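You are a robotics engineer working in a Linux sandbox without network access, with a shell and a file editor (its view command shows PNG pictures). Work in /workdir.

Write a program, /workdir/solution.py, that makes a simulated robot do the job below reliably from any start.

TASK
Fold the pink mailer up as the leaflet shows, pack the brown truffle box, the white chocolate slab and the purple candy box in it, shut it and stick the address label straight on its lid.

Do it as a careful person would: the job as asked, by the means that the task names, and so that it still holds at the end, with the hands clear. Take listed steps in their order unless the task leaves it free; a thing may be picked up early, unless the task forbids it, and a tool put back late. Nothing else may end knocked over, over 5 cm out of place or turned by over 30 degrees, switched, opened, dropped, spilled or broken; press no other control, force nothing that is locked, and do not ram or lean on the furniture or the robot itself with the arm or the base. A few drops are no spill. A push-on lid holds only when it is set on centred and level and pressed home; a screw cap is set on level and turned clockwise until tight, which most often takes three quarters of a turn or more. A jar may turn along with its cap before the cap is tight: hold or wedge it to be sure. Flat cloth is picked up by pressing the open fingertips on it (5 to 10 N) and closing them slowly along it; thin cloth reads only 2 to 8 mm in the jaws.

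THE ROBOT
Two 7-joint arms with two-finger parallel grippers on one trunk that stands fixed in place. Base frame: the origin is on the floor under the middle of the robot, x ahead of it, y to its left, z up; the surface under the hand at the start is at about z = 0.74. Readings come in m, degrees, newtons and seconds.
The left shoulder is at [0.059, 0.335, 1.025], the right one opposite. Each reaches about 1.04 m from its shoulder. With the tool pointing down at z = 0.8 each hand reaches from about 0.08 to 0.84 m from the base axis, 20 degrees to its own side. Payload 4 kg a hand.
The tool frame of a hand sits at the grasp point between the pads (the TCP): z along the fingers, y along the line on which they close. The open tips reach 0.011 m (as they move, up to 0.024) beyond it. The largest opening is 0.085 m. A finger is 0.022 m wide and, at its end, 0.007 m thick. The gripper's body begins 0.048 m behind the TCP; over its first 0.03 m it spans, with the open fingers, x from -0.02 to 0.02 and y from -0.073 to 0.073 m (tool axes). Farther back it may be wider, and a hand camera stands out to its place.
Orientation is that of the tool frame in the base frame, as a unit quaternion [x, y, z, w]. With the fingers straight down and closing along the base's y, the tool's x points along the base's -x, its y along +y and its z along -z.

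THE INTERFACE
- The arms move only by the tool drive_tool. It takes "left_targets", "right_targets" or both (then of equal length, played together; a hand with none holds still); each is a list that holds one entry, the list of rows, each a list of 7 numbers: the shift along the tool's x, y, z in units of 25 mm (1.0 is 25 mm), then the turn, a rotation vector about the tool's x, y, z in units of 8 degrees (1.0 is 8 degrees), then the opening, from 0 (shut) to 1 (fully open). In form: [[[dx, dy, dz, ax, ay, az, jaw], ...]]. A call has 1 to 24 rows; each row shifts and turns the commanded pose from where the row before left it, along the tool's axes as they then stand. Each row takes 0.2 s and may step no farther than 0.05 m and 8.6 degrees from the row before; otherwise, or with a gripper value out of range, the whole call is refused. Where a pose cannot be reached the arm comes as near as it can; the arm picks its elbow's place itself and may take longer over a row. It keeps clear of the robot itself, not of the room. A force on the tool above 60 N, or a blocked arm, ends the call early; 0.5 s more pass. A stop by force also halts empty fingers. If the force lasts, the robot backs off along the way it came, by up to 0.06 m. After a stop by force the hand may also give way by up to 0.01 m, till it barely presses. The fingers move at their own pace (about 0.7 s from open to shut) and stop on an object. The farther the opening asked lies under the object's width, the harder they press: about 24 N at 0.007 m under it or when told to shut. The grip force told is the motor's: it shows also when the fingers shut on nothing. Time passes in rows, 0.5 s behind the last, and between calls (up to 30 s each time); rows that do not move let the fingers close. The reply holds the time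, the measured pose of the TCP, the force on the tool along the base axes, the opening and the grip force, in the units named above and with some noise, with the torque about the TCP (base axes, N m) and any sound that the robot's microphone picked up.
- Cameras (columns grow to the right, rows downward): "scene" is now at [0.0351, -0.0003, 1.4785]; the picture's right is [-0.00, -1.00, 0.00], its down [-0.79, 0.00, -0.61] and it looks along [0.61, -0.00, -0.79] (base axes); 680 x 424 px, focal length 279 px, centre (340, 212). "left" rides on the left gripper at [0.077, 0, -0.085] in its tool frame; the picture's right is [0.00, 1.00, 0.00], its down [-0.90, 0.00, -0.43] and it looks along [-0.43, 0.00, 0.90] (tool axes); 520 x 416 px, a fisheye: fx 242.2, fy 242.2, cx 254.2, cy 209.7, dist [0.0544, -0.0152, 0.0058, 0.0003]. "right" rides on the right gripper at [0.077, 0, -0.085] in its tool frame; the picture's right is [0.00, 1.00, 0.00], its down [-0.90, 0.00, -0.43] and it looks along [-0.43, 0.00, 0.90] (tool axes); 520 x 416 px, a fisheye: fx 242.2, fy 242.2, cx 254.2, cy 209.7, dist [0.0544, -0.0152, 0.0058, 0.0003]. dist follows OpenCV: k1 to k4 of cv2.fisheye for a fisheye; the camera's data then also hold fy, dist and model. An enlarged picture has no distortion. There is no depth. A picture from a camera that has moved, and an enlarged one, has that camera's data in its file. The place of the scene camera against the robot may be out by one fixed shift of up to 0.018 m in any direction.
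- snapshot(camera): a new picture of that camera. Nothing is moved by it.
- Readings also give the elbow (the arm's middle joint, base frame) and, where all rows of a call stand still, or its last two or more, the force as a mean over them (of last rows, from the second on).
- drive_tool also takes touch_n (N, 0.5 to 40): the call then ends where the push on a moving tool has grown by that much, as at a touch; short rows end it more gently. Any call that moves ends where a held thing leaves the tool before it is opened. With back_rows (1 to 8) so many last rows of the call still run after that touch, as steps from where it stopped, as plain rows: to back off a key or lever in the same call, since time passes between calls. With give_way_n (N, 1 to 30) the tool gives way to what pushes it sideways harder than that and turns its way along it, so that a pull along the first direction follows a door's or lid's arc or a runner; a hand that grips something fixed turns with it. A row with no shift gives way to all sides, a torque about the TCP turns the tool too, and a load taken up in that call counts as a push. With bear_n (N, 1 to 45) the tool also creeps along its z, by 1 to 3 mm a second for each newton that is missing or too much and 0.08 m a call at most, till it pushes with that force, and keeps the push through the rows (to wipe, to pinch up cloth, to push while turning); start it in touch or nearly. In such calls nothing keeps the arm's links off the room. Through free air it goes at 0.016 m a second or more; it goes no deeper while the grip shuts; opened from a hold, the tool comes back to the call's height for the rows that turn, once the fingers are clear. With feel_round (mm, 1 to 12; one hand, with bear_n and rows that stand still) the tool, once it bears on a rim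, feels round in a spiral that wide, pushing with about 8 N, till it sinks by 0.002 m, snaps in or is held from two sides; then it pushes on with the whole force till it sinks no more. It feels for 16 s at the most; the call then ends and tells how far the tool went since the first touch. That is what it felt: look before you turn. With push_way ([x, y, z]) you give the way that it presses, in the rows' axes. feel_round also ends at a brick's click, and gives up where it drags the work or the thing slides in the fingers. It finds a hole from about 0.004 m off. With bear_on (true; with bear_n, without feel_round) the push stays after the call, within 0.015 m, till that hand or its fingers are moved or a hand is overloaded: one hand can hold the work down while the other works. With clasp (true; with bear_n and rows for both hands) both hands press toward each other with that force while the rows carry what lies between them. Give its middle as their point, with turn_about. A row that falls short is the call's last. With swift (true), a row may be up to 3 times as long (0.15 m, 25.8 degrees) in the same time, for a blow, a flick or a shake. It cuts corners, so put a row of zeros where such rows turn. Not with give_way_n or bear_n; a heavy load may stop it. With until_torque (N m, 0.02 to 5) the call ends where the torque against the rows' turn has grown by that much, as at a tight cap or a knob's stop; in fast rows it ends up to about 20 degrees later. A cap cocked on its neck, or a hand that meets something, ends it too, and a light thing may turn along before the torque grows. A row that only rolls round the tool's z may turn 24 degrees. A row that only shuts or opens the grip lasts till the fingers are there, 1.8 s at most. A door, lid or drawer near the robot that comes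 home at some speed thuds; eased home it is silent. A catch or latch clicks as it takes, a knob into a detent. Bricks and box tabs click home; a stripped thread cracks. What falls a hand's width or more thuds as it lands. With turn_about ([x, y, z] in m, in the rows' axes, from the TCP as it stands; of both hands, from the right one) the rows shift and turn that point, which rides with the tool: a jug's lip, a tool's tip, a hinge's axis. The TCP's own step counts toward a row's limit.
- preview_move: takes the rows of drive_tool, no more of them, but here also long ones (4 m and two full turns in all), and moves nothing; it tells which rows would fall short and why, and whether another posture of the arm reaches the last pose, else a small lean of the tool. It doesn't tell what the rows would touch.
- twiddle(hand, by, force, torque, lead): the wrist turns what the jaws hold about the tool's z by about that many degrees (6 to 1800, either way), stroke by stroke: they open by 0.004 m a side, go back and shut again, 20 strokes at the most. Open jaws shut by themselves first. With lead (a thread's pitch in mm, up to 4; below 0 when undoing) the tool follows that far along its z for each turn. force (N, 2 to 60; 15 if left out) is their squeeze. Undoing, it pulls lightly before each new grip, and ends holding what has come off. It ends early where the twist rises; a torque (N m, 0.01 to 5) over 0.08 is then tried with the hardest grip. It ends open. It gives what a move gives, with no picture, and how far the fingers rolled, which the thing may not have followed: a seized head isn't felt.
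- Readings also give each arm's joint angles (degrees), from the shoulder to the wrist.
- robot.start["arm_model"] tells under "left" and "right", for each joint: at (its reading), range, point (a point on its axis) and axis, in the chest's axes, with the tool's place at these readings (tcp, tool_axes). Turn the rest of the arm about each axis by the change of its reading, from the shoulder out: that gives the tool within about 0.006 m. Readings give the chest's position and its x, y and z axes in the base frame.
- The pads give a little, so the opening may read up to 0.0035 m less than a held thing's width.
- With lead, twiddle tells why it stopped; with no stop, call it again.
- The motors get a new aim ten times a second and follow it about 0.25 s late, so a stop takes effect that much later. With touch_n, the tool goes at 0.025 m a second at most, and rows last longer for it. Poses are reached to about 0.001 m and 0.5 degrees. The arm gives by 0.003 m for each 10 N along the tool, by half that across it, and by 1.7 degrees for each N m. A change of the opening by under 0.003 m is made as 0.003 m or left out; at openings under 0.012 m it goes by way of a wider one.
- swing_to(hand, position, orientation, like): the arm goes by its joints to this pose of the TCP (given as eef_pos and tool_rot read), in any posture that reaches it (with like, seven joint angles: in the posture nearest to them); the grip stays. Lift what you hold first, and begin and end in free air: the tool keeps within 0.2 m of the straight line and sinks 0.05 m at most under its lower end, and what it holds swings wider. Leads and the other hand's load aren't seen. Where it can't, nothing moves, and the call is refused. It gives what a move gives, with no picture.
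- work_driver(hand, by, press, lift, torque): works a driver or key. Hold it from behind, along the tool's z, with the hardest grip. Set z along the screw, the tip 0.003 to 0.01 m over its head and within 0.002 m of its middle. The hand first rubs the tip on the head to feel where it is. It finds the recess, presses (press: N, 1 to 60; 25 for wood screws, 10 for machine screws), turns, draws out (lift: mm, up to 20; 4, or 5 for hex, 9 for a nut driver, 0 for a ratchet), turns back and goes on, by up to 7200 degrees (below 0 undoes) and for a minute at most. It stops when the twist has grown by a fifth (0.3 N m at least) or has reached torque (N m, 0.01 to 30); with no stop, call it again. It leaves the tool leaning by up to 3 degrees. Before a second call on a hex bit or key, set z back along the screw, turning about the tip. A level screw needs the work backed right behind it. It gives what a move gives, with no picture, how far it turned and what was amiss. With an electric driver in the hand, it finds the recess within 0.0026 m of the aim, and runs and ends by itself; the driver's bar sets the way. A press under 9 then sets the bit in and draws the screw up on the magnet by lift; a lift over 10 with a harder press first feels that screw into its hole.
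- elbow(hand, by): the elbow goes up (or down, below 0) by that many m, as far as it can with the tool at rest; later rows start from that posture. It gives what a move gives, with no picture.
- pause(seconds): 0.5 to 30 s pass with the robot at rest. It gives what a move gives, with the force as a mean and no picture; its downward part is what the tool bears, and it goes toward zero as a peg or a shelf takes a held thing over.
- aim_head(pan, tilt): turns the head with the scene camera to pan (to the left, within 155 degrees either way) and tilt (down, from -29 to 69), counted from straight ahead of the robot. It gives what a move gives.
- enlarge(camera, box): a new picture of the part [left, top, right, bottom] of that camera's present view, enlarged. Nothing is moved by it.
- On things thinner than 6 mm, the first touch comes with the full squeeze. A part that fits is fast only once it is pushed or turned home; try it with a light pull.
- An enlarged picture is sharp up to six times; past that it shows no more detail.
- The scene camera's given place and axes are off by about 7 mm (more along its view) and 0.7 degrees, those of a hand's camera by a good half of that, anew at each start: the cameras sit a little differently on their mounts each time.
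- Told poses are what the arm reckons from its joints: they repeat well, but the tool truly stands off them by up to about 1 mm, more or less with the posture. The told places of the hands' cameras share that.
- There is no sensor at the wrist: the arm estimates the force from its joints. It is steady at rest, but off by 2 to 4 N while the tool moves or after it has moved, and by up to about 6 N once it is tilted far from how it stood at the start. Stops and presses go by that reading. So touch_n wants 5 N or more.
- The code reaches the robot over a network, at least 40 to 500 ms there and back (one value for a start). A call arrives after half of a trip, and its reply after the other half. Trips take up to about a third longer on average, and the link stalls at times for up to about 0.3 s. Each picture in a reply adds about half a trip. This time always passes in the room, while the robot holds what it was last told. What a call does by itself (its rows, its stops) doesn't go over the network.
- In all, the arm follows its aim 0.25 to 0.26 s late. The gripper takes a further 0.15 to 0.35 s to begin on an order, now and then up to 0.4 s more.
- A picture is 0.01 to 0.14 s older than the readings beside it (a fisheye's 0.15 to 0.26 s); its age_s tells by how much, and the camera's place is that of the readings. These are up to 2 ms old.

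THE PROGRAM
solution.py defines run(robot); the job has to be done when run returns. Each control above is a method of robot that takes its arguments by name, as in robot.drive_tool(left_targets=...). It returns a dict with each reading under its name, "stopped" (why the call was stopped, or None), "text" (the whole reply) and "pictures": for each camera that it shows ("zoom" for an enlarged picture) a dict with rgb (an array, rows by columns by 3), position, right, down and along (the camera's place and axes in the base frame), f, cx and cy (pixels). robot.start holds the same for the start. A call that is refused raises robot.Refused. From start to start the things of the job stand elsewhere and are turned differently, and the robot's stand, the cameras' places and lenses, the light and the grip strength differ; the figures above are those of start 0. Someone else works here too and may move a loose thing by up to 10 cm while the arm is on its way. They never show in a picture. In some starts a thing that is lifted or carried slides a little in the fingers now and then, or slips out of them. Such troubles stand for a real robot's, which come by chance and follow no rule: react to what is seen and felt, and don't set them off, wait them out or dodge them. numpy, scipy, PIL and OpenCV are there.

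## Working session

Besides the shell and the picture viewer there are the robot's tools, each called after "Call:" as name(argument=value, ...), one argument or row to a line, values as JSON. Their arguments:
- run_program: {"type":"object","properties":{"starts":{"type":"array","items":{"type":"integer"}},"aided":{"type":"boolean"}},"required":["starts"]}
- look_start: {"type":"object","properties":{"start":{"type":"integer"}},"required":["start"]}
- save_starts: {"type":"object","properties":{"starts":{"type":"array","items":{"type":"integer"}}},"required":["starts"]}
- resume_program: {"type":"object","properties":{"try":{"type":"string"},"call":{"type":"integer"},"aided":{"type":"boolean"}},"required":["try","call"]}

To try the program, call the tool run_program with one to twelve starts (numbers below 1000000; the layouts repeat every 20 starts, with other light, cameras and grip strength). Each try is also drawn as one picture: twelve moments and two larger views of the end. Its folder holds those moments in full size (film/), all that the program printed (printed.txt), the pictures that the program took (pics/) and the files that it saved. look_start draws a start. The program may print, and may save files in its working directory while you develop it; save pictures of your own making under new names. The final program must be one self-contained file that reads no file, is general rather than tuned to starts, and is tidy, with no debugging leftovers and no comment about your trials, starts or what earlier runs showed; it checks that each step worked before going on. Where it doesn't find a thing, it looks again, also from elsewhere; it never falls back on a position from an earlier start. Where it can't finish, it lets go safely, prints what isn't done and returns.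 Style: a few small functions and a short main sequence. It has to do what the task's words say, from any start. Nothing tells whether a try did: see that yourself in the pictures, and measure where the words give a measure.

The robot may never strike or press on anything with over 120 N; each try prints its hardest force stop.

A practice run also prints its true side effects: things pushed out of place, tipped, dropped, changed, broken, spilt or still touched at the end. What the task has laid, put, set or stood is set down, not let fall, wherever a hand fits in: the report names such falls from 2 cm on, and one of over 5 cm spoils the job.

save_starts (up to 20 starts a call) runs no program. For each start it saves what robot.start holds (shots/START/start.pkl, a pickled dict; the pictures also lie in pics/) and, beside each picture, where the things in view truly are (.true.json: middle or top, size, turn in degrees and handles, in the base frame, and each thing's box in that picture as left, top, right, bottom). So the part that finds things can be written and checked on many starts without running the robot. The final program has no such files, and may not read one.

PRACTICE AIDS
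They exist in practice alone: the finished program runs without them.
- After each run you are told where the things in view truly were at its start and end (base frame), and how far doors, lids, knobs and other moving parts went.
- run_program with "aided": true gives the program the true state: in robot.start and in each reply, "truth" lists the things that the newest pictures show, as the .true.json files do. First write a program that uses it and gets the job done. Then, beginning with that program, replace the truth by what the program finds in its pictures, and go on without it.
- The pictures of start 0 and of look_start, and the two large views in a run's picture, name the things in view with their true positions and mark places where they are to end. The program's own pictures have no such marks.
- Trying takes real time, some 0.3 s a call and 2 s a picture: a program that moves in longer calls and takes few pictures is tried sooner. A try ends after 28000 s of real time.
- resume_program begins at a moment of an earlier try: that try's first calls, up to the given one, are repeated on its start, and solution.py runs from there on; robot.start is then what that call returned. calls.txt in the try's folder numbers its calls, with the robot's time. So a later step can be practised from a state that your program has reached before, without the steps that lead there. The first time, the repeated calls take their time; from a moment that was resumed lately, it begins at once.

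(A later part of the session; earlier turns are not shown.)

```bash
cd /workdir; cat dev/f_walls.py dev/e4.py; head -40 runs/033_start9/printed.txt
```

```text
def stay(pose,seconds): return [pose]*int(seconds/0.2)
def take_front(a,B):
    H,Wk='left','right'; Y=-0.03
    G=Hinge(B,-HALF_X,Y,180,-90); hold=B.pose((-0.005,Y,0),attitude(180,42,0),0)
    s=G.pad((WALL+0.007,0),8)
    a.expect('FW LFE RFE')
    fly(a,{H:[raised(hold,0.15),raised(hold,0.04)],Wk:[raised(s,0.15),raised(s,0.03)]})
    print('lifted',lift_edge(a,Wk,G,WALL,52,0.011,hold)); a.log('lift')
    a.go(Wk,G.pad((0.05,0.045),12),G.pad((0.068,0.03),16),G.pad((0.066,0.007),20),
      *[G.pad(polar(WALL-0.003,t),l,d) for t,l,d in ((22,20,.014),(32,20,.015),(44,18,.018),(58,14,.022),(70,14,.026))],G.pinch(76,0.034,0.02),*stay(G.pinch(76,0.034),0.6),step=0.02); a.log('pinch')
    fly(a,{H:[a.backed(H,0.06),parked(H)]})
def press_way(K,most):
    def Q(t,gap=0.0,r=0.05):
        lean=min(most,np.interp(t,[60,90,140,170],[64,52,26,10]))
        return K.at(polar(r,t)+polar(np.interp(t,[90,170],[0.0075,0.002])+gap,t-90),lean,0,vec(0,0,TIP-np.interp(t,[90,170],[0.005,0.001])))
    return Q
def side_hold(B,x): return B.pose((x,0.148,0),attitude(-90,27,90),0)
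def back_wall(a,B,peak):
    H,Wk='right','left'; Y=0.01
    hold=side_hold(B,-0.022)
    G=Hinge(B,HALF_X+BACK+LID,Y,0,90); K=Hinge(B,HALF_X,Y,0,90); Q=press_way(K,90)
    s=G.pad((FLAP+0.007,0),8)
    a.expect('TF L BW LLW RLW LBE RBE FW',FW=45)
    a.go(H,*stay((None,None,0.03),0.6),a.backed(H,0.045))
    a.expect('TF L BW LLW RLW LBE RBE',FW=45)
    fly(a,{H:[raised(hold,0.08),raised(hold,0.04)],Wk:[raised(s,0.12),raised(s,0.03)]})
    print('lifted',lift_edge(a,Wk,G,FLAP,50,0.009,hold)); a.log('lift')
    a.go(Wk,G.pad((0.046,0.04),16),G.pad((0.064,0.028),28),G.pad((0.062,0.006),40),
      *[G.pad(polar(FLAP-0.002,t),l,d) for t,l,d in ((22,40,.014),(32,40,.02))],G.pinch(48,0.028,0.02),*[G.pinch(48,0.028)]*3,step=0.02); a.log('pinch')
    pin=lambda b,l,f,w=0:K.pinch(b+l+f,0.028,w,polar(BACK,b)+polar(LID,b+l))
    a.go(Wk,*[pin(95*t,10*min(1,4*t),48-50*t) for t in np.linspace(0,1,13)[1:]],*stay(pin(95,10,-2),1.6)); a.log('swing')
    a.go(Wk,*[pin(b,10,0) for b in (85,75,66)],*stay(pin(66,10,0,0.03),0.8))
    a.expect('',BW=56,TF=10)
    fly(a,{Wk:[a.backed(Wk,0.05),K.at((0.23,0.2),45,0),K.at((0.17,0.095),63,0)]}); a.log('rest1',[Wk])
    a.go(Wk,Q(55,0.010))
    a.expect('TF L BW LLW RLW LBE RBE')
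    if a.fake:
        for b in range(60,171,10): a.expect('TF L BW',BW=b,L=0); a.robot.check('sweep%d'%b,['right'])
        a.expect('TF L BW LLW RLW LBE RBE')
    a.go(Wk,*[Q(t) for t in np.linspace(60,peak,13)]); a.log('peak'); a.snap(Wk,'peak')
    a.go(Wk,*stay(Q(peak),3)); a.log('held',[Wk])
    a.go(Wk,*[Q(t) for t in np.linspace(peak,90,7)[1:]],K.at((0.08,0.08),50,0)); a.log('rest',[Wk])
    a.expect('',BW=96,L=0,FW=35,LBE=-22,RBE=-22)
def front_press(a,B,peak):
    H,Wk='left','right'
    hold=side_hold(B,0.012)
    K=Hinge(B,-HALF_X,0.05,180,-90); Q=press_way(K,35)
    fly(a,{Wk:[a.backed(Wk,0.08),K.at((0.07,0.11),25,0),K.at((0.075,0.04),30,0)],H:[B.pose((0.14,0.19,0.07),attitude(-90,15,70),0),B.pose((0.08,0.19,0.06),attitude(-90,20,90),0)]})
    fly(a,{H:[B.pose((0.012,0.18,0.05),attitude(-90,25,90),0),raised(hold,0.03)]}); a.see('between')
    a.move({H:pressing(hold),Wk:[K.at((0.07,0.01),30,0)]})
    a.expect('FW LFE RFE')
    if a.fake:
        for b in range(60,171,10): a.expect('FW',FW=b,LFE=min(0,(135-b)*1.3)); a.robot.check('sweep%d'%b,['left'])
        a.expect('FW LFE RFE')
    a.go(Wk,*[Q(t) for t in np.linspace(22,peak,16)]); a.log('peak'); a.snap(Wk,'peak')
    a.go(Wk,*stay(Q(peak),2)); a.log('held',[Wk])
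    a.go(Wk,*[Q(t) for t in np.linspace(peak,80,7)[1:]]); a.log('rest',[Wk])
    a.expect('',FW=90,LFE=-20,RFE=-20)
    fly(a,{H:[a.backed(H,0.08),B.pose((0.2,0.25,0.15),attitude(-45,0,90),0),parked(H)],Wk:[K.at((0.03,0.09),25,0)]}); a.log('end')
def grasp(B,hand,lean=0,width=0,z=0.036,y=0.035):
    side=SIDE[hand]
    return B.pose((-HALF_X,y*side,z),attitude(-90*side,lean,90*side),width)
def carry(a,B,hand,path):
    a.expect('FW')
    fly(a,{hand:[B.pose((-HALF_X-0.02,0.035*SIDE[hand],0.11),attitude(-90*SIDE[hand]),0.03)]})
    a.go(hand,grasp(B,hand,0,0.03,0.08),grasp(B,hand,0,0.03),*stay(grasp(B,hand),0.8)); a.log('pinch',[hand])
    if a.fake: a.robot.pan={}
    a.go(hand,*[grasp(Frame((x,y,ZB),yaw),hand) for x,y,yaw in path],step=0.03); a.log('carried',[hand])
    return a.setM(Frame((*path[-1][:2],ZB),path[-1][2]))
def hold_front(a,B,hand):
    a.expect('FW')
    a.go(hand,*stay(grasp(B,hand,0,0.02),0.6),grasp(B,hand,32,0.02,0.04),*stay(grasp(B,hand,32,0,0.04),0.8),grasp(B,hand,32,0,0.032)); a.log('hold',[hand])
def ear_way(B,side,end):
    base=vec(end*HALF_X,side*EAR_Y,0.028); out=vec(0,side,0); inward=vec(-end,0,0)
    def at(e,gap=0.0):
        c,s=unit(e)[:2]
        p=base+0.036*(c*out+s*inward)+(0.0015+0.011*abs(c)+0.0065*abs(s)+gap)*(s*out-c*inward)
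        lean,toward=(np.interp(e,[70,110,160],[52,40,34]),np.interp(e,[70,110,160],[92,125,145])) if end>0 else (20,90)
        return B.pose(p,attitude(8*side,lean,toward*side),0,(0,0,TIP-0.004))
    return at
def ears(a,B,side,peak=158):
    Wk='left' if side>0 else 'right'; c=Wk[0].upper()
    E={e:ear_way(B,side,e) for e in (-1,1)}
    a.expect('FW')
    fly(a,{Wk:[B.pose((0.09,0.22*side,0.1),attitude(25*side,40,90*side),0),B.pose((0.11,0.16*side,0.05),attitude(15*side,52,90*side),0)]})
    a.go(Wk,E[1](-28,0.008))
    for end in (1,-1):
        at=E[end]; n=c+'FB'[end>0]+'E'; a.expect('FW '+n,BW=96 if end>0 and side>0 else 91)
        a.go(Wk,*[at(e) for e in np.linspace(-20,peak+8*(end>0),10)],*stay(at(peak),2.4)); a.log('ear',[Wk])
        a.go(Wk,*[at(e) for e in (120,90,60)],B.pose((0,0.17*side,0.04),attitude(8*side,30,90*side),0))
        a.expect('FW',**{n:88})
        if end>0: a.go(Wk,B.pose((-0.1,0.17*side,0.035),attitude(8*side,20,90*side),0),E[-1](-28,0.008))
    a.log('ears',[Wk]); a.snap(Wk,'ears')
def side_wall(a,B,side):
    Wk='left' if side>0 else 'right'; c=Wk[0].upper()
    X=-0.02
    G=Hinge(B,X,side*(HALF_Y+OUTER+RIM),90*side,-90*side); K=Hinge(B,X,side*HALF_Y,90*side,-90*side)
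    s=G.pad((INNER+0.007,0),8)
    a.expect(f'FW {c}IW {c}WT {c}OW')
    a.go(Wk,raised(s,0.04),raised(s,0.02),step=0.045)
    print('lifted',lift_edge(a,Wk,G,INNER,50,0.009,None)); a.log('lift')
    a.go(Wk,G.pad((0.05,0.044),16),G.pad((0.07,0.028),28),G.pad((0.067,0.006),40),
         *[G.pad(polar(INNER-0.002,t),l,d) for t,l,d in ((18,40,.012),(32,40,.02))],G.pinch(48,0.033,0.02),*[G.pinch(48,0.033)]*3,step=0.02); a.log('pinch')
    pin=lambda o,phi,w=0:K.pinch(phi,0.033,w,polar(OUTER+RIM-0.004*min(1,o/30),o))
    a.go(Wk,*[pin(o,np.interp(o,[0,45,90],[48,93,110])) for o in np.linspace(0,90,11)[1:]],*stay(pin(90,110),1)); a.log('up')
    a.go(Wk,*[pin(o,phi) for o,phi in ((75,100),(60,88))],*stay(pin(60,88,0.03),0.8)); a.go(Wk,a.backed(Wk,0.045),K.at((0.1,0.14),20,0)); a.log('rest',[Wk])
    def Q(t,gap=0.0,r=0.052):
        return K.at(polar(r,t)+polar(0.0075+gap,t-90),np.interp(t,[40,90],[52,20]),0,vec(0,0,TIP-0.005))
    a.expect('FW',**{c+'OW':50,c+'IW':18})
    a.go(Wk,K.at((0.12,0.07),45,0),Q(35,0.008))
    a.expect(f'FW {c}IW {c}WT {c}OW')
    a.go(Wk,*[Q(t) for t in (45,55,65,75,85,90)]); a.log('outer',[Wk])
    a.go(Wk,*[K.at((x,z),l,0) for x,z,l in ((0.004,0.075,20),(-0.008,0.088,15),(-0.025,0.088,10),(-0.04,0.075,5),(-0.044,0.064,0))],step=0.01); a.log('over',[Wk])
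    def astride(w,z): return K.at((0.0035-w/2,z),0,w,(0,0,finger_reach(w)))
    def inner(w,x,z): return K.at((x+w/2,z),0,w,(0,0,finger_reach(w)))
    a.go(Wk,*[inner(w,-0.042,0.072) for w in (0.015,0.03,0.048,0.048,0.048)])
    for part in (((0.046,0.055),(0.045,0.045)),((0.043,0.035),(0.037,0.028)),((0.03,0.023),(0.022,0.02))):
        a.go(Wk,*[astride(w,z) for w,z in part],step=0.007); a.log('down',[Wk])
    a.go(Wk,*[K.at((-0.0035,0.02),0,w) for w in (0.014,0.006,0,0,0)]); a.log('squeeze',[Wk]); print(a.read['text'][-200:])
    a.grip(Wk,0.03); a.go(Wk,K.at((-0.0035,0.11),0,0.03)); a.snap(Wk,'done'); a.see('done',r=0.15)
    a.expect('FW',**{c+'OW':90,c+'IW':90,c+'WT':90})

def slide(a,B,path):
    a.go('right',*[Hinge(Frame((x,y,ZB),yaw),-HALF_X,-0.03,180,-90).pinch(76,0.034) for x,y,yaw in path],step=0.03); a.log('slid')
    return a.setM(Frame((*path[-1][:2],ZB),path[-1][2]))

def swap(a,B,hand,to):
    old=other(hand); side=SIDE[hand]
    g=lambda F,w=0,z=0.04,back=0:F.pose((-HALF_X,0.035*side+back*0.53*side,z+back*0.85),attitude(90*side,32,90*side),w)
    a.expect('FW')
    a.move({old:[*stay((None,None,0.03),0.6),a.backed(old,0.06)],hand:[B.pose((-0.04,0.09*side,0.13),attitude(40*side,15,90*side),0.035)]})
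    fly(a,{old:[B.pose((-0.06,-0.17*side,0.14),attitude(-150*side,20,-90*side),0),B.pose((-0.03,-0.2*side,0.14),attitude(-20*side,20,-90*side),0)],hand:[g(B,0.035,back=0.07)]})
    a.go(hand,g(B,0.035),*stay(g(B),1.0)); a.log('pinch',[hand])
    F=Frame((*to[:2],ZB),to[2])
    if a.fake: a.robot.pan={}
    a.go(hand,g(F),g(F,z=0.032),step=0.03); a.log('moved',[hand])
    return a.setM(F)
def run(robot):
    a=Dev(robot); B=a.box; bx,by=0.56,-0.02
    take_front(a,B); B=slide(a,B,[(0.53,by-0.05,90)])
    back_wall(a,B,173); B=a.setM()
    front_press(a,B,168); B=a.setM()
    B=carry(a,B,'right',[(0.48,by-0.03,60),(0.45,by-0.02,25),(0.44,by-0.03,5)])
    hold_front(a,B,'right'); B=a.setM()
    ears(a,B,1); B=a.setM()
    side_wall(a,B,1); B=a.setM()
    if not a.fake and a.T['pink mailer left outer wall']['now']<80: return
    B=swap(a,B,'left',(0.45,by+0.08,-5))
    ears(a,B,-1); B=a.setM()
    side_wall(a,B,-1)
    a.go('left',*stay((None,None,0.03),0.6),a.backed('left',0.07)); fly(a,{h:[parked(h)] for h in HANDS}); a.see('box')
lifted True
lift t11 l [-5.4, -31.1, 9.5] F [8, 6, 25] w 0.0 r [-71.8, -30.2, 46.1] F [-9, 2, 6] w 51.5
 SEE lift [0.549, -0.051, 0.749] 0.0 0 BW=0 FW=47 LFE=0 LOW=0 RBE=0 RFE=0 RIW=-0 ROW=0 RWT=-0
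pinch t15 l [-5.5, -31.4, 9.5] F [8, 6, 25] w 0.0 r [-65.1, -31.0, 35.9] F [-1, -2, 1] w 3.2
 SEE pinch [0.549, -0.051, 0.749] 0.0 0 BW=0 FW=76 LFE=0 LOW=0 RBE=0 RFE=0 RIW=-0 ROW=0 RWT=-0
slid t19 l [451.3, 28.8, 222.5] F [1, -2, -2] w 0.0 r [-83.6, -11.6, 36.0] F [1, 0, 1] w 3.2
 SEE slid [0.531, -0.069, 0.75] 0.0 0 BW=-0 FW=75 LFE=0 LOW=0 RBE=0 RFE=0 RIW=-0 ROW=0 RWT=0
lifted False
lift t29 l [233.7, 9.9, 39.2] F [0, -1, -1] w 49.9 r [-21.8, 147.0, 6.7] F [-1, 2, 36] w 0.0
 SEE lift [0.531, -0.049, 0.75] 0.0 0 BW=-0 LBE=0 LFE=0 LIW=0 LLW=0 LOW=-0 LWT=2 L=0 RLW=0 TF=0
pinch t32 l [247.3, 10.2, 23.5] F [-2, -1, 0] w 0.0 r [-21.4, 146.7, 6.7] F [0, 2, 37] w 0.0
 SEE pinch [0.531, -0.049, 0.75] 0.0 0 BW=-0 LBE=0 LFE=0 LIW=0 LLW=0 LOW=-0 LWT=2 L=0 RLW=0 TF=0
swing t37 l [16.2, 10.5, 198.7] F [-1, -1, -2] w 0.0 r [-20.8, 146.5, 6.6] F [0, 1, 36] w 0.0
 SEE swing [0.531, -0.049, 0.75] 0.0 0 BW=-0 FW=41 LBE=0 LFE=0 LIW=0 LLW=0 LOW=-0 LWT=2 RFE=0
rest1 t43 l [227.0, 10.7, 97.9] F [-1, -2, 0] w 0.0
 SEE rest1 [0.532, -0.049, 0.75] 0.0 0 FW=41 LBE=0 LFE=0 LIW=0 LLW=0 LOW=-0 LWT=2 L=0 RLW=0 TF=0
peak t49 l [6.8, 10.2, 9.2] F [-1, 0, -2] w 0.0 r [-20.3, 146.1, 6.4] F [1, 1, 36] w 0.0
 SEE peak [0.532, -0.048, 0.75] 0.0 0 BW=-0 FW=41 LBE=0 LFE=0 LIW=0 LOW=-0 LWT=2 RFE=0 ROW=0
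 SEE peak [0.532, -0.048, 0.75] 0.0 0 BW=-0 FW=41 LBE=0 LFE=0 LIW=0 LOW=-0 LWT=2 RFE=0 ROW=0
held t53 l [6.8, 10.2, 9.2] F [-1, 0, -2] w 0.0
 SEE held [0.532, -0.048, 0.75] 0.0 0 BW=-0 FW=41 LBE=0 LFE=0 LIW=0 LOW=-0 LWT=2 RFE=0 ROW=0
rest t55 l [136.9, 11.3, 81.6] F [0, -2, -2] w 0.0
 SEE rest [0.532, -0.048, 0.75] 0.0 0 BW=-0 LBE=0 LFE=0 LIW=0 LLW=0 LOW=-0 LWT=2 L=0 TF=0
 SEE between [0.531, -0.049, 0.749] 0.0 0 BW=0 FW=41 LBE=0 LFE=0 LIW=0 LLW=0 LOW=-0 LWT=0 RFE=0
peak t66 l [11.1, 146.8, 6.7] F [6, 0, 28] w 0.0 r [-16.4, 48.7, 29.7] F [-18, 10, 29] w 0.0
 SEE peak [0.532, -0.046, 0.749] 1.0 0 BW=0 FW=146 LBE=0 LFE=-13 LIW=0 LLW=0 LOW=-0 LWT=3 RFE=-12
 SEE peak [0.532, -0.046, 0.749] 1.0 0 BW=0 FW=147 LBE=0 LFE=-16 LIW=0 LLW=0 LOW=-0 LWT=3 RFE=-15
held t69 r [-13.0, 48.6, 24.8] F [-12, 6, 19] w 0.0
 SEE held [0.532, -0.045, 0.749] 2.0 0 BW=0 FW=153 LBE=0 LFE=-40 LIW=0 LLW=0 LOW=-0 LWT=3 RFE=-40
rest t72 r [-69.4, 50.3, 45.5] F [1, 1, -2] w 0.0
 SEE rest [0.533, -0.045, 0.75] 2.0 0 BW=0 FW=85 LBE=0 LFE=-18 LIW=0 LLW=0 LOW=-0 LWT=2 RFE=-18
end t74 l [448.2, 12.1, 222.9] F [-1, -2, -1] w 0.0 r [-86.9, 50.1, 92.0] F [2, 1, -1] w 0.0
 SEE end [0.53, -0.045, 0.75] 1.0 0 BW=-0 FW=84 LBE=0 LFE=-18 LIW=0 LOW=-0 LWT=0 RFE=-18
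pinch t79 r [-56.3, -35.1, 36.4] F [2, 0, -1] w 2.9
 SEE pinch [0.53, -0.045, 0.75] 1.0 0 BW=0 FW=90 LFE=-18 LOW=0 RBE=0 RFE=-18 RIW=-0 ROW=0 RWT=0
carried t82 r [-42.2, 144.0, 36.7] F [1, -1, -1] w 2.9
 SEE carried [0.44, -0.05, 0.75] -85.0 0 BW=0 FW=90 LFE=-18 LOW=0 RBE=0 RFE=-18 RIW=-0 ROW=0 RWT=0
hold t86 r [-56.1, -34.6, 40.2] F [-4, 0, 18] w 3.2
 SEE hold [0.441, -0.05, 0.749] -85.0 0 BW=-0 FW=90 LFE=-18 LOW=0 RBE=0 RFE=-18 RIW=-0 ROW=0 RWT=0
ear t96 l [31.9, 59.8, 25.8] F [2, 0, -3] w 0.0
```

```bash
cd /workdir; sed -n 40,140p runs/033_start9/printed.txt | cut -c1-220; echo ------; grep -A1 -E "^(outer|over|down|squeeze|rest|up) " runs/031_start9/printed.txt | cut -c1-200
```

```text
ear t96 l [31.9, 59.8, 25.8] F [2, 0, -3] w 0.0
 SEE ear [0.441, -0.05, 0.75] -85.0 0 BW=-0 FW=90 LBE=0 LFE=-18 LIW=0 LOW=0 LWT=0 RFE=-18 ROW=0
ear t105 l [-30.5, 61.1, 25.6] F [2, -1, -3] w 0.0
 SEE ear [0.441, -0.049, 0.75] -85.0 0 BW=-0 FW=90 LBE=0 LFE=158 LIW=0 LOW=0 LWT=0 RFE=-18 ROW=0 RWT=0
ears t108 l [-0.4, 170.0, 41.4] F [2, -1, -1] w 0.0
 SEE ears [0.441, -0.049, 0.75] -85.0 0 BW=-0 FW=90 LBE=0 LFE=88 LIW=0 LOW=0 LWT=0 RFE=-18 ROW=0 RWT=0
 SEE ears [0.441, -0.049, 0.75] -85.0 0 BW=-0 FW=90 LBE=0 LFE=88 LIW=0 LOW=0 LWT=0 RFE=-18 ROW=0 RWT=0
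lifted True
lift t115 l [-20.4, 178.9, 45.9] F [3, 12, 8] w 52.0 r [-56.5, -36.8, 39.6] F [-4, -2, 15] w 2.9
 SEE lift [0.441, -0.051, 0.75] -85.0 0 BW=-0 FW=90 LBE=0 LFE=88 LIW=38 LOW=-0 LWT=8 RFE=-18 ROW=0 RWT=0
pinch t118 l [-19.9, 181.6, 28.7] F [1, -6, -1] w 2.9 r [-56.4, -36.0, 39.5] F [-1, -1, 17] w 2.9
 SEE pinch [0.442, -0.05, 0.75] -85.0 0 BW=-0 FW=90 LBE=0 LFE=88 LIW=34 LOW=4 LWT=9 RFE=-18 ROW=0 RWT=0
up t123 l [-19.5, 82.5, 99.8] F [2, 1, -4] w 3.2 r [-56.2, -34.8, 39.2] F [-2, 1, 14] w 2.9
 SEE up [0.442, -0.049, 0.75] -85.0 0 BW=-0 FW=90 LBE=0 LFE=90 LIW=17 LOW=90 LWT=3 RFE=-18 ROW=0 RWT=0
rest t128 l [-19.8, 193.1, 143.3] F [0, -1, -2] w 0.0
 SEE rest [0.442, -0.049, 0.75] -85.0 0 BW=-0 FW=90 LFE=88 LIW=16 LOW=44 LWT=1 RFE=-18 RIW=-0 ROW=0 RWT=0
outer t131 l [-19.4, 102.4, 50.1] F [4, 5, -5] w 0.0
 SEE outer [0.442, -0.049, 0.75] -85.0 0 BW=-0 FW=90 LBE=0 LFE=92 LIW=16 LOW=90 LWT=1 RFE=-18 ROW=0 RWT=0
over t134 l [-20.1, 48.4, 68.7] F [0, -1, 1] w 0.0
 SEE over [0.443, -0.049, 0.749] -85.0 0 BW=-0 FW=90 LBE=0 LFE=90 LIW=38 LOW=90 LWT=53 RFE=-18 ROW=0 RWT=0
down t137 l [-20.2, 73.6, 45.6] F [3, -2, 2] w 45.1
 SEE down [0.443, -0.049, 0.749] -85.0 0 BW=-0 FW=90 LBE=0 LFE=90 LIW=36 LOW=90 LWT=81 RFE=-18 ROW=0 RWT=0
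down t139 l [-20.2, 77.6, 30.2] F [2, -2, 2] w 37.1
 SEE down [0.443, -0.049, 0.749] -85.0 0 BW=-0 FW=90 LBE=0 LFE=90 LIW=40 LOW=90 LWT=100 RFE=-18 ROW=0 RWT=0
down t140 l [-20.1, 83.9, 25.6] F [0, 0, 7] w 22.1
 SEE down [0.443, -0.049, 0.749] -85.0 0 BW=-0 FW=90 LBE=0 LFE=90 LIW=63 LOW=89 LWT=98 RFE=-18 ROW=0 RWT=0
squeeze t142 l [-19.7, 89.9, 27.4] F [-1, -1, 9] w 9.1
 SEE squeeze [0.443, -0.049, 0.749] -85.0 0 BW=-0 FW=90 LBE=0 LFE=90 LIW=109 LOW=90 LWT=71 RFE=-18 ROW=0 RWT=-0
 joints allow a turn about the tool's z of: [90.0, -360.0]
chest position: [-0.0004, 0.0001, 1.0248]
chest axes: [[1.0, 0.0, 0.0003], [0.0, 1.0, 0.0], [-0.0003, 0.0, 1.0]]
head pan, tilt: [-2.3, 58.0]
 SEE done [0.442, -0.049, 0.75] -85.0 0 BW=-0 FW=90 LFE=90 LIW=102 LOW=90 LWT=77 RFE=-18 RIW=-0 ROW=0 RWT=-0
 SEE done [0.442, -0.049, 0.75] -85.0 0 BW=-0 FW=90 LFE=90 LIW=102 LOW=90 LWT=77 RFE=-18 RIW=-0 ROW=0 RWT=-0
pinch t156 l [-56.9, 34.5, 41.0] F [2, -1, -2] w 2.9
 SEE pinch [0.442, -0.049, 0.75] -85.0 0 BW=0 FW=90 LBE=0 LFE=90 LIW=101 LOW=90 LWT=78 RFE=-18 RIW=-0 RWT=-0
moved t157 l [-32.3, 149.5, 41.2] F [1, -7, 16] w 2.9
 SEE moved [0.45, 0.057, 0.75] -95.0 0 BW=-0 FW=90 LBE=0 LFE=90 LIW=101 LOW=90 LWT=78 RFE=-18 RIW=-0 ROW=0
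ear t166 r [31.5, -60.9, 25.7] F [-1, 2, -1] w 0.0
 SEE ear [0.45, 0.058, 0.75] -95.0 0 BW=-0 FW=89 LFE=90 LIW=101 LOW=90 LWT=78 RBE=0 RFE=-18 ROW=0 RWT=-0
ear t177 r [-29.6, -60.9, 25.5] F [1, 1, -1] w 0.0
 SEE ear [0.45, 0.058, 0.75] -95.0 0 FW=90 LFE=90 LIW=101 LOW=90 LWT=78 RBE=0 RFE=155 RIW=-0 ROW=0 RWT=-0
ears t179 r [0.1, -170.2, 41.1] F [0, 1, -1] w 0.0
 SEE ears [0.45, 0.058, 0.75] -95.0 0 FW=90 LFE=90 LIW=101 LOW=90 LWT=79 RBE=0 RFE=87 RIW=-0 ROW=0 RWT=-0
 SEE ears [0.45, 0.058, 0.75] -95.0 0 FW=90 LFE=90 LIW=101 LOW=90 LWT=79 RBE=0 RFE=87 RIW=-0 ROW=0 RWT=-0
lifted True
lift t185 l [-56.2, 38.2, 40.1] F [-1, 2, 16] w 2.9 r [-19.1, -177.8, 46.4] F [-1, -12, 9] w 52.0
 SEE lift [0.451, 0.061, 0.75] -95.0 0 FW=90 LFE=90 LIW=101 LOW=90 LWT=79 RBE=0 RFE=87 RIW=38 ROW=-0 RWT=9
pinch t189 l [-56.2, 37.7, 39.4] F [0, 0, 11] w 2.9 r [-21.1, -181.3, 28.2] F [0, 7, -1] w 3.2
 SEE pinch [0.45, 0.06, 0.75] -95.0 0 FW=90 LFE=90 LIW=101 LOW=90 LWT=79 RBE=0 RFE=87 RIW=34 ROW=3 RWT=10
up t194 l [-56.2, 35.7, 39.4] F [1, -4, 13] w 2.9 r [-20.2, -81.8, 99.9] F [2, -1, 1] w 2.9
 SEE up [0.451, 0.058, 0.75] -95.0 0 BW=-0 FW=90 LFE=90 LIW=100 LOW=90 LWT=79 RFE=90 RIW=17 ROW=90 RWT=3
rest t198 r [-20.9, -193.0, 143.1] F [-1, 1, -1] w 0.0
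 SEE rest [0.451, 0.058, 0.75] -95.0 0 BW=-0 FW=90 LFE=90 LIW=100 LOW=90 LWT=79 RFE=87 RIW=17 ROW=44 RWT=1
outer t202 r [-19.4, -101.3, 50.5] F [-2, -6, 1] w 0.0
 SEE outer [0.451, 0.059, 0.75] -95.0 0 FW=90 LFE=90 LIW=100 LOW=90 LWT=79 RBE=0 RFE=91 RIW=16 ROW=90 RWT=1
over t205 r [-19.9, -49.3, 68.4] F [-1, 0, 1] w 0.0
 SEE over [0.451, 0.059, 0.75] -95.0 0 BW=-0 FW=90 LFE=90 LIW=100 LOW=90 LWT=79 RFE=90 RIW=39 ROW=90 RWT=53
NOTE stopped in row 5 (right hand): the held thing left the tool; the commanded pose is now the measured one []
down t211 r [-19.4, -82.1, 49.2] F [-5, -19, 24] w 50.4
 SEE down [0.451, 0.061, 0.749] -95.0 0 FW=89 LFE=90 LIW=100 LOW=90 LWT=79 RBE=0 RFE=106 RIW=48 ROW=91 RWT=76
down t212 r [-16.8, -85.2, 34.7] F [-4, -22, 26] w 49.3
 SEE down [0.453, 0.066, 0.749] -94.0 0 FW=89 LFE=90 LIW=100 LOW=90 LWT=79 RBE=0 RFE=94 RIW=64 ROW=91 RWT=96
down t214 r [-16.4, -84.8, 31.7] F [-4, -11, 30] w 50.9
 SEE down [0.453, 0.067, 0.749] -94.0 0 FW=89 LFE=90 LIW=100 LOW=90 LWT=79 RBE=0 RFE=94 RIW=64 ROW=91 RWT=96
squeeze t215 r [-16.3, -84.8, 31.4] F [-2, -4, 25] w 50.9
 SEE squeeze [0.453, 0.066, 0.749] -94.0 0 FW=90 LFE=90 LIW=100 LOW=90 LWT=79 RBE=0 RFE=94 RIW=64 ROW=90 RWT=96
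allow a turn about the tool's z of: [190.0, -210.0]
chest position: [-0.0005, 0.0003, 1.0248]
chest axes: [[1.0, 0.0, 0.0004], [0.0, 1.0, -0.0002], [-0.0004, 0.0002, 1.0]]
head pan, tilt: [-2.3, 58.0]
NOTE right hand out of reach, approached as far as the arm can: row 1 (row 1: the arm can't take that pose from this posture; short by 0.0 m and 4.0 degrees) [[58.0, 40.0, 32.0, 104.0, 144.0, -43.0, -11.0]]
NOTE stopped in row 2 (right hand): the held thing left the tool; the commanded pose is now the measured one []
 SEE done [0.451, 0.058, 0.75] -95.0 1 BW=-0 FW=89 LFE=90 LIW=100 LOW=90 LWT=79 RFE=87 RIW=64 ROW=52 RWT=50
 SEE done [0.451, 0.058, 0.75] -95.0 1 BW=-0 FW=89 LFE=90 LIW=100 LOW=90 LWT=79 RFE=87 RIW=64 ROW=52 RWT=50
 SEE box [0.45, 0.059, 0.75] -95.0 0 LBE=1 LFE=90 LIW=100 LLW=1 LOW=90 LWT=79 RWT=50
------
rest t30 r [-62.0, -29.0, 121.8] F [0, 0, -1] w 30.1
 SEE rest [0.55, -0.052, 0.749] 0.0 0 BW=-0 FW=79 LFE=-1 LOW=0 RBE=1 RFE=-1 RIW=0 ROW=0 RWT=0
--
rest t64 l [157.0, 29.7, 102.5] F [0, -2, 0] w 0.0
 SEE rest [0.553, -0.055, 0.75] -2.0 0 FW=79 LBE=-10 LFE=-1 LIW=0 LLW=0 LOW=-0 LWT=1 L=0 TF=8
--
up t117 l [-8.2, 83.0, 100.1] F [3, 2, -5] w 2.9 r [-56.7, -32.2, 40.8] F [-1, 1, 15] w 2.9
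 SEE up [0.441, -0.054, 0.751] -85.0 1 FW=90 LBE=-25 LFE=90 LIW=16 LLW=0 LOW=90 LWT=3 L=0 RFE=-1 ROW=1
rest t121 l [-8.1, 193.7, 142.8] F [1, 1, -2] w 0.0
 SEE rest [0.441, -0.054, 0.75] -85.0 0 BW=72 FW=90 LFE=87 LIW=15 LLW=0 LWT=1 RBE=-10 RFE=-1 ROW=1 RWT=-0
outer t125 l [-7.9, 102.6, 49.6] F [1, 6, -3] w 0.0
 SEE outer [0.442, -0.055, 0.751] -85.0 2 BW=65 FW=91 LBE=-22 LFE=92 LIW=15 LLW=0 LOW=90 LWT=1 RFE=-1 ROW=1
over t128 l [-8.0, 49.1, 68.3] F [2, -1, 0] w 0.0
 SEE over [0.442, -0.055, 0.751] -85.0 1 BW=66 FW=90 LBE=-22 LFE=90 LIW=36 LOW=90 LWT=58 L=0 RFE=-1 ROW=1
--
down t131 l [-7.6, 74.5, 60.4] F [1, 3, 9] w 45.6
 SEE down [0.442, -0.055, 0.75] -85.0 1 BW=69 FW=90 LBE=-22 LFE=89 LIW=34 LLW=0 LOW=88 LWT=68 RFE=-1 ROW=1
down t131 l [-8.9, 74.2, 45.8] F [3, -1, 0] w 45.1
 SEE down [0.442, -0.055, 0.751] -85.0 1 BW=68 FW=90 LBE=-23 LFE=90 LIW=33 LLW=0 LOW=89 LWT=86 RFE=-1 ROW=1
down t133 l [-8.3, 75.3, 36.1] F [1, -1, -1] w 41.9
 SEE down [0.442, -0.055, 0.751] -85.0 1 BW=67 FW=90 LBE=-23 LFE=89 LIW=32 LLW=0 LOW=89 LWT=98 RFE=-1 ROW=1
down t134 l [-8.3, 77.5, 29.9] F [2, -3, 0] w 37.6
 SEE down [0.442, -0.055, 0.751] -85.0 1 BW=67 FW=90 LBE=-23 LFE=89 LIW=42 LLW=0 LOW=89 LWT=98 RFE=-1 ROW=1
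down t135 l [-8.1, 81.5, 25.7] F [1, -3, -1] w 30.7
 SEE down [0.442, -0.055, 0.751] -85.0 1 BW=67 FW=90 LBE=-23 LFE=90 LIW=54 LLW=0 LOW=89 LWT=98 RFE=-1 ROW=1
down t137 l [-8.3, 84.1, 23.7] F [1, -4, -1] w 23.7
 SEE down [0.441, -0.054, 0.751] -85.0 1 BW=67 FW=90 LBE=-23 LFE=90 LIW=63 LLW=0 LOW=89 LWT=98 RFE=-1 ROW=1
--
squeeze t139 l [-7.8, 91.2, 25.7] F [1, 0, 5] w 9.1
 SEE squeeze [0.442, -0.054, 0.751] -85.0 1 BW=66 FW=90 LBE=-22 LFE=90 LIW=110 LLW=0 LOW=90 LWT=70 RFE=-1 ROW=1
```

```bash
cd /workdir; ls runs/033_start9 runs/033_start9/pics runs/033_start9/film; grep -A1 -E "^(ears|outer|over|down|squeeze|rest|up) " runs/033_start49/printed.txt | cut -c1-200 | tail -24; echo; grep -A1 -E "^(ears|outer|over|down|squeeze|rest|up) " runs/032_start9/printed.txt | cut -c1-200 | tail -40
```

```text
runs/033_start9:
aims.txt
calls.txt
film
film.png
joints.txt
pics
printed.txt
solution.py

runs/033_start9/film:
00_0s.png
01_15s.png
02_27s.png
03_49s.png
04_66s.png
05_79s.png
06_105s.png
07_119s.png
08_142s.png
09_177s.png
10_200s.png
11_228s.png

runs/033_start9/pics:
000_left.json
000_left.png
000_right.json
000_right.png
000_scene.json
000_scene.png
002_scene.json
002_scene.png
028_left.json
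028_left.png
035_zoom.json
035_zoom.png
039_right.json
039_right.png
059_left.json
059_left.png
083_left.json
083_left.png
084_zoom.json
084_zoom.png
099_right.json
099_right.png
124_right.json
124_right.png
125_zoom.json
125_zoom.png
128_zoom.json
128_zoom.png
 SEE rest [0.532, -0.049, 0.75] 1.0 0 BW=-0 LBE=0 LFE=0 LIW=0 LLW=0 LOW=-0 LWT=2 L=0 RLW=0
--
rest t73 r [-70.2, 51.3, 45.8] F [1, 1, 0] w 0.0
 SEE rest [0.53, -0.048, 0.75] 1.0 0 BW=0 FW=86 LBE=1 LFE=-20 LIW=0 LLW=1 LOW=-0 LWT=3 RFE=-20
--
ears t109 l [-0.7, 170.2, 41.0] F [1, 0, -1] w 0.0
 SEE ears [0.439, -0.052, 0.75] -85.0 0 BW=-0 FW=90 LBE=1 LFE=87 LIW=0 LOW=0 LWT=1 RFE=-20 ROW=0 RWT=0
--
up t125 l [-20.3, 82.3, 98.8] F [0, 3, -3] w 2.9 r [-55.6, -35.8, 38.8] F [-1, 0, 15] w 2.9
 SEE up [0.44, -0.052, 0.75] -85.0 0 BW=-0 FW=90 LBE=1 LFE=90 LIW=17 LOW=90 LWT=3 RFE=-20 ROW=0 RWT=0
rest t129 l [-19.9, 193.2, 142.6] F [0, 0, 0] w 0.0
 SEE rest [0.44, -0.052, 0.75] -85.0 0 BW=-0 FW=90 LFE=87 LIW=16 LOW=44 LWT=1 RFE=-20 RIW=-0 ROW=0 RWT=0
outer t134 l [-20.1, 101.9, 49.5] F [1, 6, -3] w 0.0
 SEE outer [0.44, -0.052, 0.75] -85.0 0 BW=-0 FW=90 LBE=1 LFE=91 LIW=16 LOW=90 LWT=1 RFE=-20 ROW=0 RWT=0
over t136 l [-20.4, 49.6, 67.2] F [-1, 0, 3] w 0.0
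 SEE over [0.44, -0.053, 0.749] -85.0 0 BW=-0 FW=90 LBE=1 LFE=90 LIW=38 LOW=90 LWT=56 RFE=-20 ROW=0 RWT=0
down t141 l [-20.4, 81.4, 51.0] F [-5, 11, 17] w 51.6
 SEE down [0.44, -0.053, 0.749] -85.0 0 BW=-0 FW=90 LBE=1 LFE=108 LIW=32 LOW=91 LWT=84 RFE=-20 ROW=0 RWT=0
down t143 l [-20.5, 85.9, 29.9] F [-3, 12, 8] w 63.2
 SEE down [0.44, -0.053, 0.749] -85.0 0 BW=-0 FW=90 LBE=1 LFE=96 LIW=43 LOW=91 LWT=98 RFE=-20 ROW=0 RWT=0
down t144 l [-20.4, 88.6, 24.0] F [-2, 5, 6] w 60.8
 SEE down [0.44, -0.053, 0.749] -85.0 0 BW=-0 FW=90 LBE=1 LFE=94 LIW=54 LOW=90 LWT=99 RFE=-20 ROW=0 RWT=0
squeeze t155 l [-20.6, 90.4, 23.4] F [-1, 2, 5] w 56.4
 SEE squeeze [0.44, -0.053, 0.749] -85.0 0 BW=-0 FW=90 LBE=1 LFE=93 LIW=60 LOW=90 LWT=99 RFE=-20 ROW=0 RWT=-0

ears t103 l [0.2, 170.4, 40.4] F [1, -2, -2] w 0.0
 SEE ears [0.442, -0.056, 0.749] -85.0 0 BW=76 FW=89 LBE=81 LFE=87 LIW=-0 LLW=51 LOW=0 LWT=1 RFE=-1 ROW=0
--
up t118 l [-8.0, 83.9, 98.1] F [2, 3, -3] w 2.9 r [-57.4, -31.5, 40.0] F [-1, 2, 15] w 2.9
 SEE up [0.442, -0.055, 0.75] -85.0 0 FW=90 LBE=90 LFE=90 LIW=17 LLW=106 LOW=90 LWT=3 L=0 RFE=-1 ROW=0
rest t122 l [-7.7, 193.3, 142.2] F [2, -1, 0] w 0.0
 SEE rest [0.442, -0.055, 0.749] -85.0 0 BW=71 FW=89 LFE=87 LIW=16 LLW=56 LWT=1 RBE=-10 RFE=-1 ROW=0 RWT=-0
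outer t126 l [-7.8, 103.3, 48.2] F [2, 6, -5] w 0.0
 SEE outer [0.442, -0.055, 0.75] -85.0 0 BW=71 FW=89 LBE=90 LFE=92 LIW=16 LLW=56 LOW=90 LWT=1 RFE=-1 ROW=0
over t129 l [-8.0, 49.3, 66.9] F [2, 0, 2] w 0.0
 SEE over [0.442, -0.055, 0.749] -85.0 0 BW=71 FW=89 LBE=98 LFE=90 LIW=39 LLW=56 LOW=90 LWT=55 RFE=-1 ROW=0
down t132 l [-7.7, 74.7, 45.5] F [1, -1, 0] w 45.1
 SEE down [0.442, -0.055, 0.749] -85.0 0 BW=71 FW=89 LBE=95 LFE=90 LIW=73 LLW=56 LOW=90 LWT=48 RFE=-1 ROW=0
down t134 l [-7.5, 77.7, 35.9] F [1, 2, 16] w 35.5
 SEE down [0.442, -0.055, 0.749] -85.0 0 BW=71 FW=89 LBE=92 LFE=90 LIW=101 LLW=56 LOW=90 LWT=37 RFE=-1 ROW=0
--
down t136 l [-7.6, 79.6, 29.5] F [-3, -6, 14] w 33.3
 SEE down [0.442, -0.055, 0.75] -85.0 0 BW=71 FW=89 LBE=89 LFE=90 LIW=114 LLW=56 LOW=90 LWT=32 RFE=-1 ROW=0
squeeze t138 l [-7.6, 80.0, 29.7] F [-1, -10, 12] w 32.3
 SEE squeeze [0.442, -0.055, 0.75] -85.0 0 BW=72 FW=89 LBE=89 LFE=90 LIW=114 LLW=56 LOW=90 LWT=32 RFE=-1 ROW=0
--
ears t172 r [-0.2, -169.6, 40.6] F [0, 1, -2] w 0.0
 SEE ears [0.451, 0.061, 0.75] -95.0 0 FW=90 LFE=87 LIW=65 LOW=46 LWT=28 RBE=80 RFE=87 RIW=1 ROW=0 RWT=1
--
up t187 l [-55.9, 32.6, 36.4] F [1, -2, 15] w 2.9 r [-7.7, -82.7, 98.7] F [0, -2, -2] w 2.9
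 SEE up [0.452, 0.061, 0.75] -95.0 0 FW=90 LFE=87 LIW=65 LOW=46 LWT=28 RBE=90 RFE=90 RIW=16 ROW=90 RWT=3
rest t191 r [-7.7, -193.0, 142.4] F [0, 2, -1] w 0.0
 SEE rest [0.452, 0.061, 0.75] -95.0 0 BW=68 FW=90 LBE=80 LFE=87 LIW=65 LOW=46 LWT=28 RFE=87 RIW=16 RWT=1
outer t195 r [-7.1, -101.9, 49.9] F [1, -5, -2] w 0.0
 SEE outer [0.452, 0.061, 0.75] -95.0 0 FW=90 LFE=87 LIW=65 LOW=46 LWT=28 RBE=90 RFE=91 RIW=16 ROW=90 RWT=1
over t198 r [-7.9, -48.5, 67.9] F [0, 0, 2] w 0.0
 SEE over [0.452, 0.061, 0.749] -95.0 0 FW=90 LFE=87 LIW=65 LOW=46 LWT=28 RBE=98 RFE=90 RIW=39 ROW=90 RWT=53
down t201 r [-6.9, -73.2, 47.0] F [0, 0, 3] w 45.6
 SEE down [0.452, 0.061, 0.749] -95.0 0 FW=90 LFE=87 LIW=65 LOW=46 LWT=28 RBE=95 RFE=90 RIW=73 ROW=90 RWT=46
down t202 r [-6.9, -75.0, 39.5] F [-2, 1, 17] w 39.2
 SEE down [0.452, 0.061, 0.749] -95.0 0 FW=90 LFE=87 LIW=65 LOW=46 LWT=28 RBE=93 RFE=92 RIW=96 ROW=90 RWT=37
down t204 r [-6.7, -78.4, 38.3] F [-5, 4, 28] w 32.8
 SEE down [0.452, 0.061, 0.749] -95.0 0 FW=90 LFE=87 LIW=65 LOW=46 LWT=28 RBE=89 RFE=90 RIW=109 ROW=89 RWT=30
squeeze t206 r [-6.7, -78.5, 38.4] F [-4, 9, 26] w 32.3
 SEE squeeze [0.452, 0.061, 0.749] -95.0 0 FW=90 LFE=87 LIW=65 LOW=46 LWT=28 RBE=89 RFE=90 RIW=111 ROW=90 RWT=28
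```

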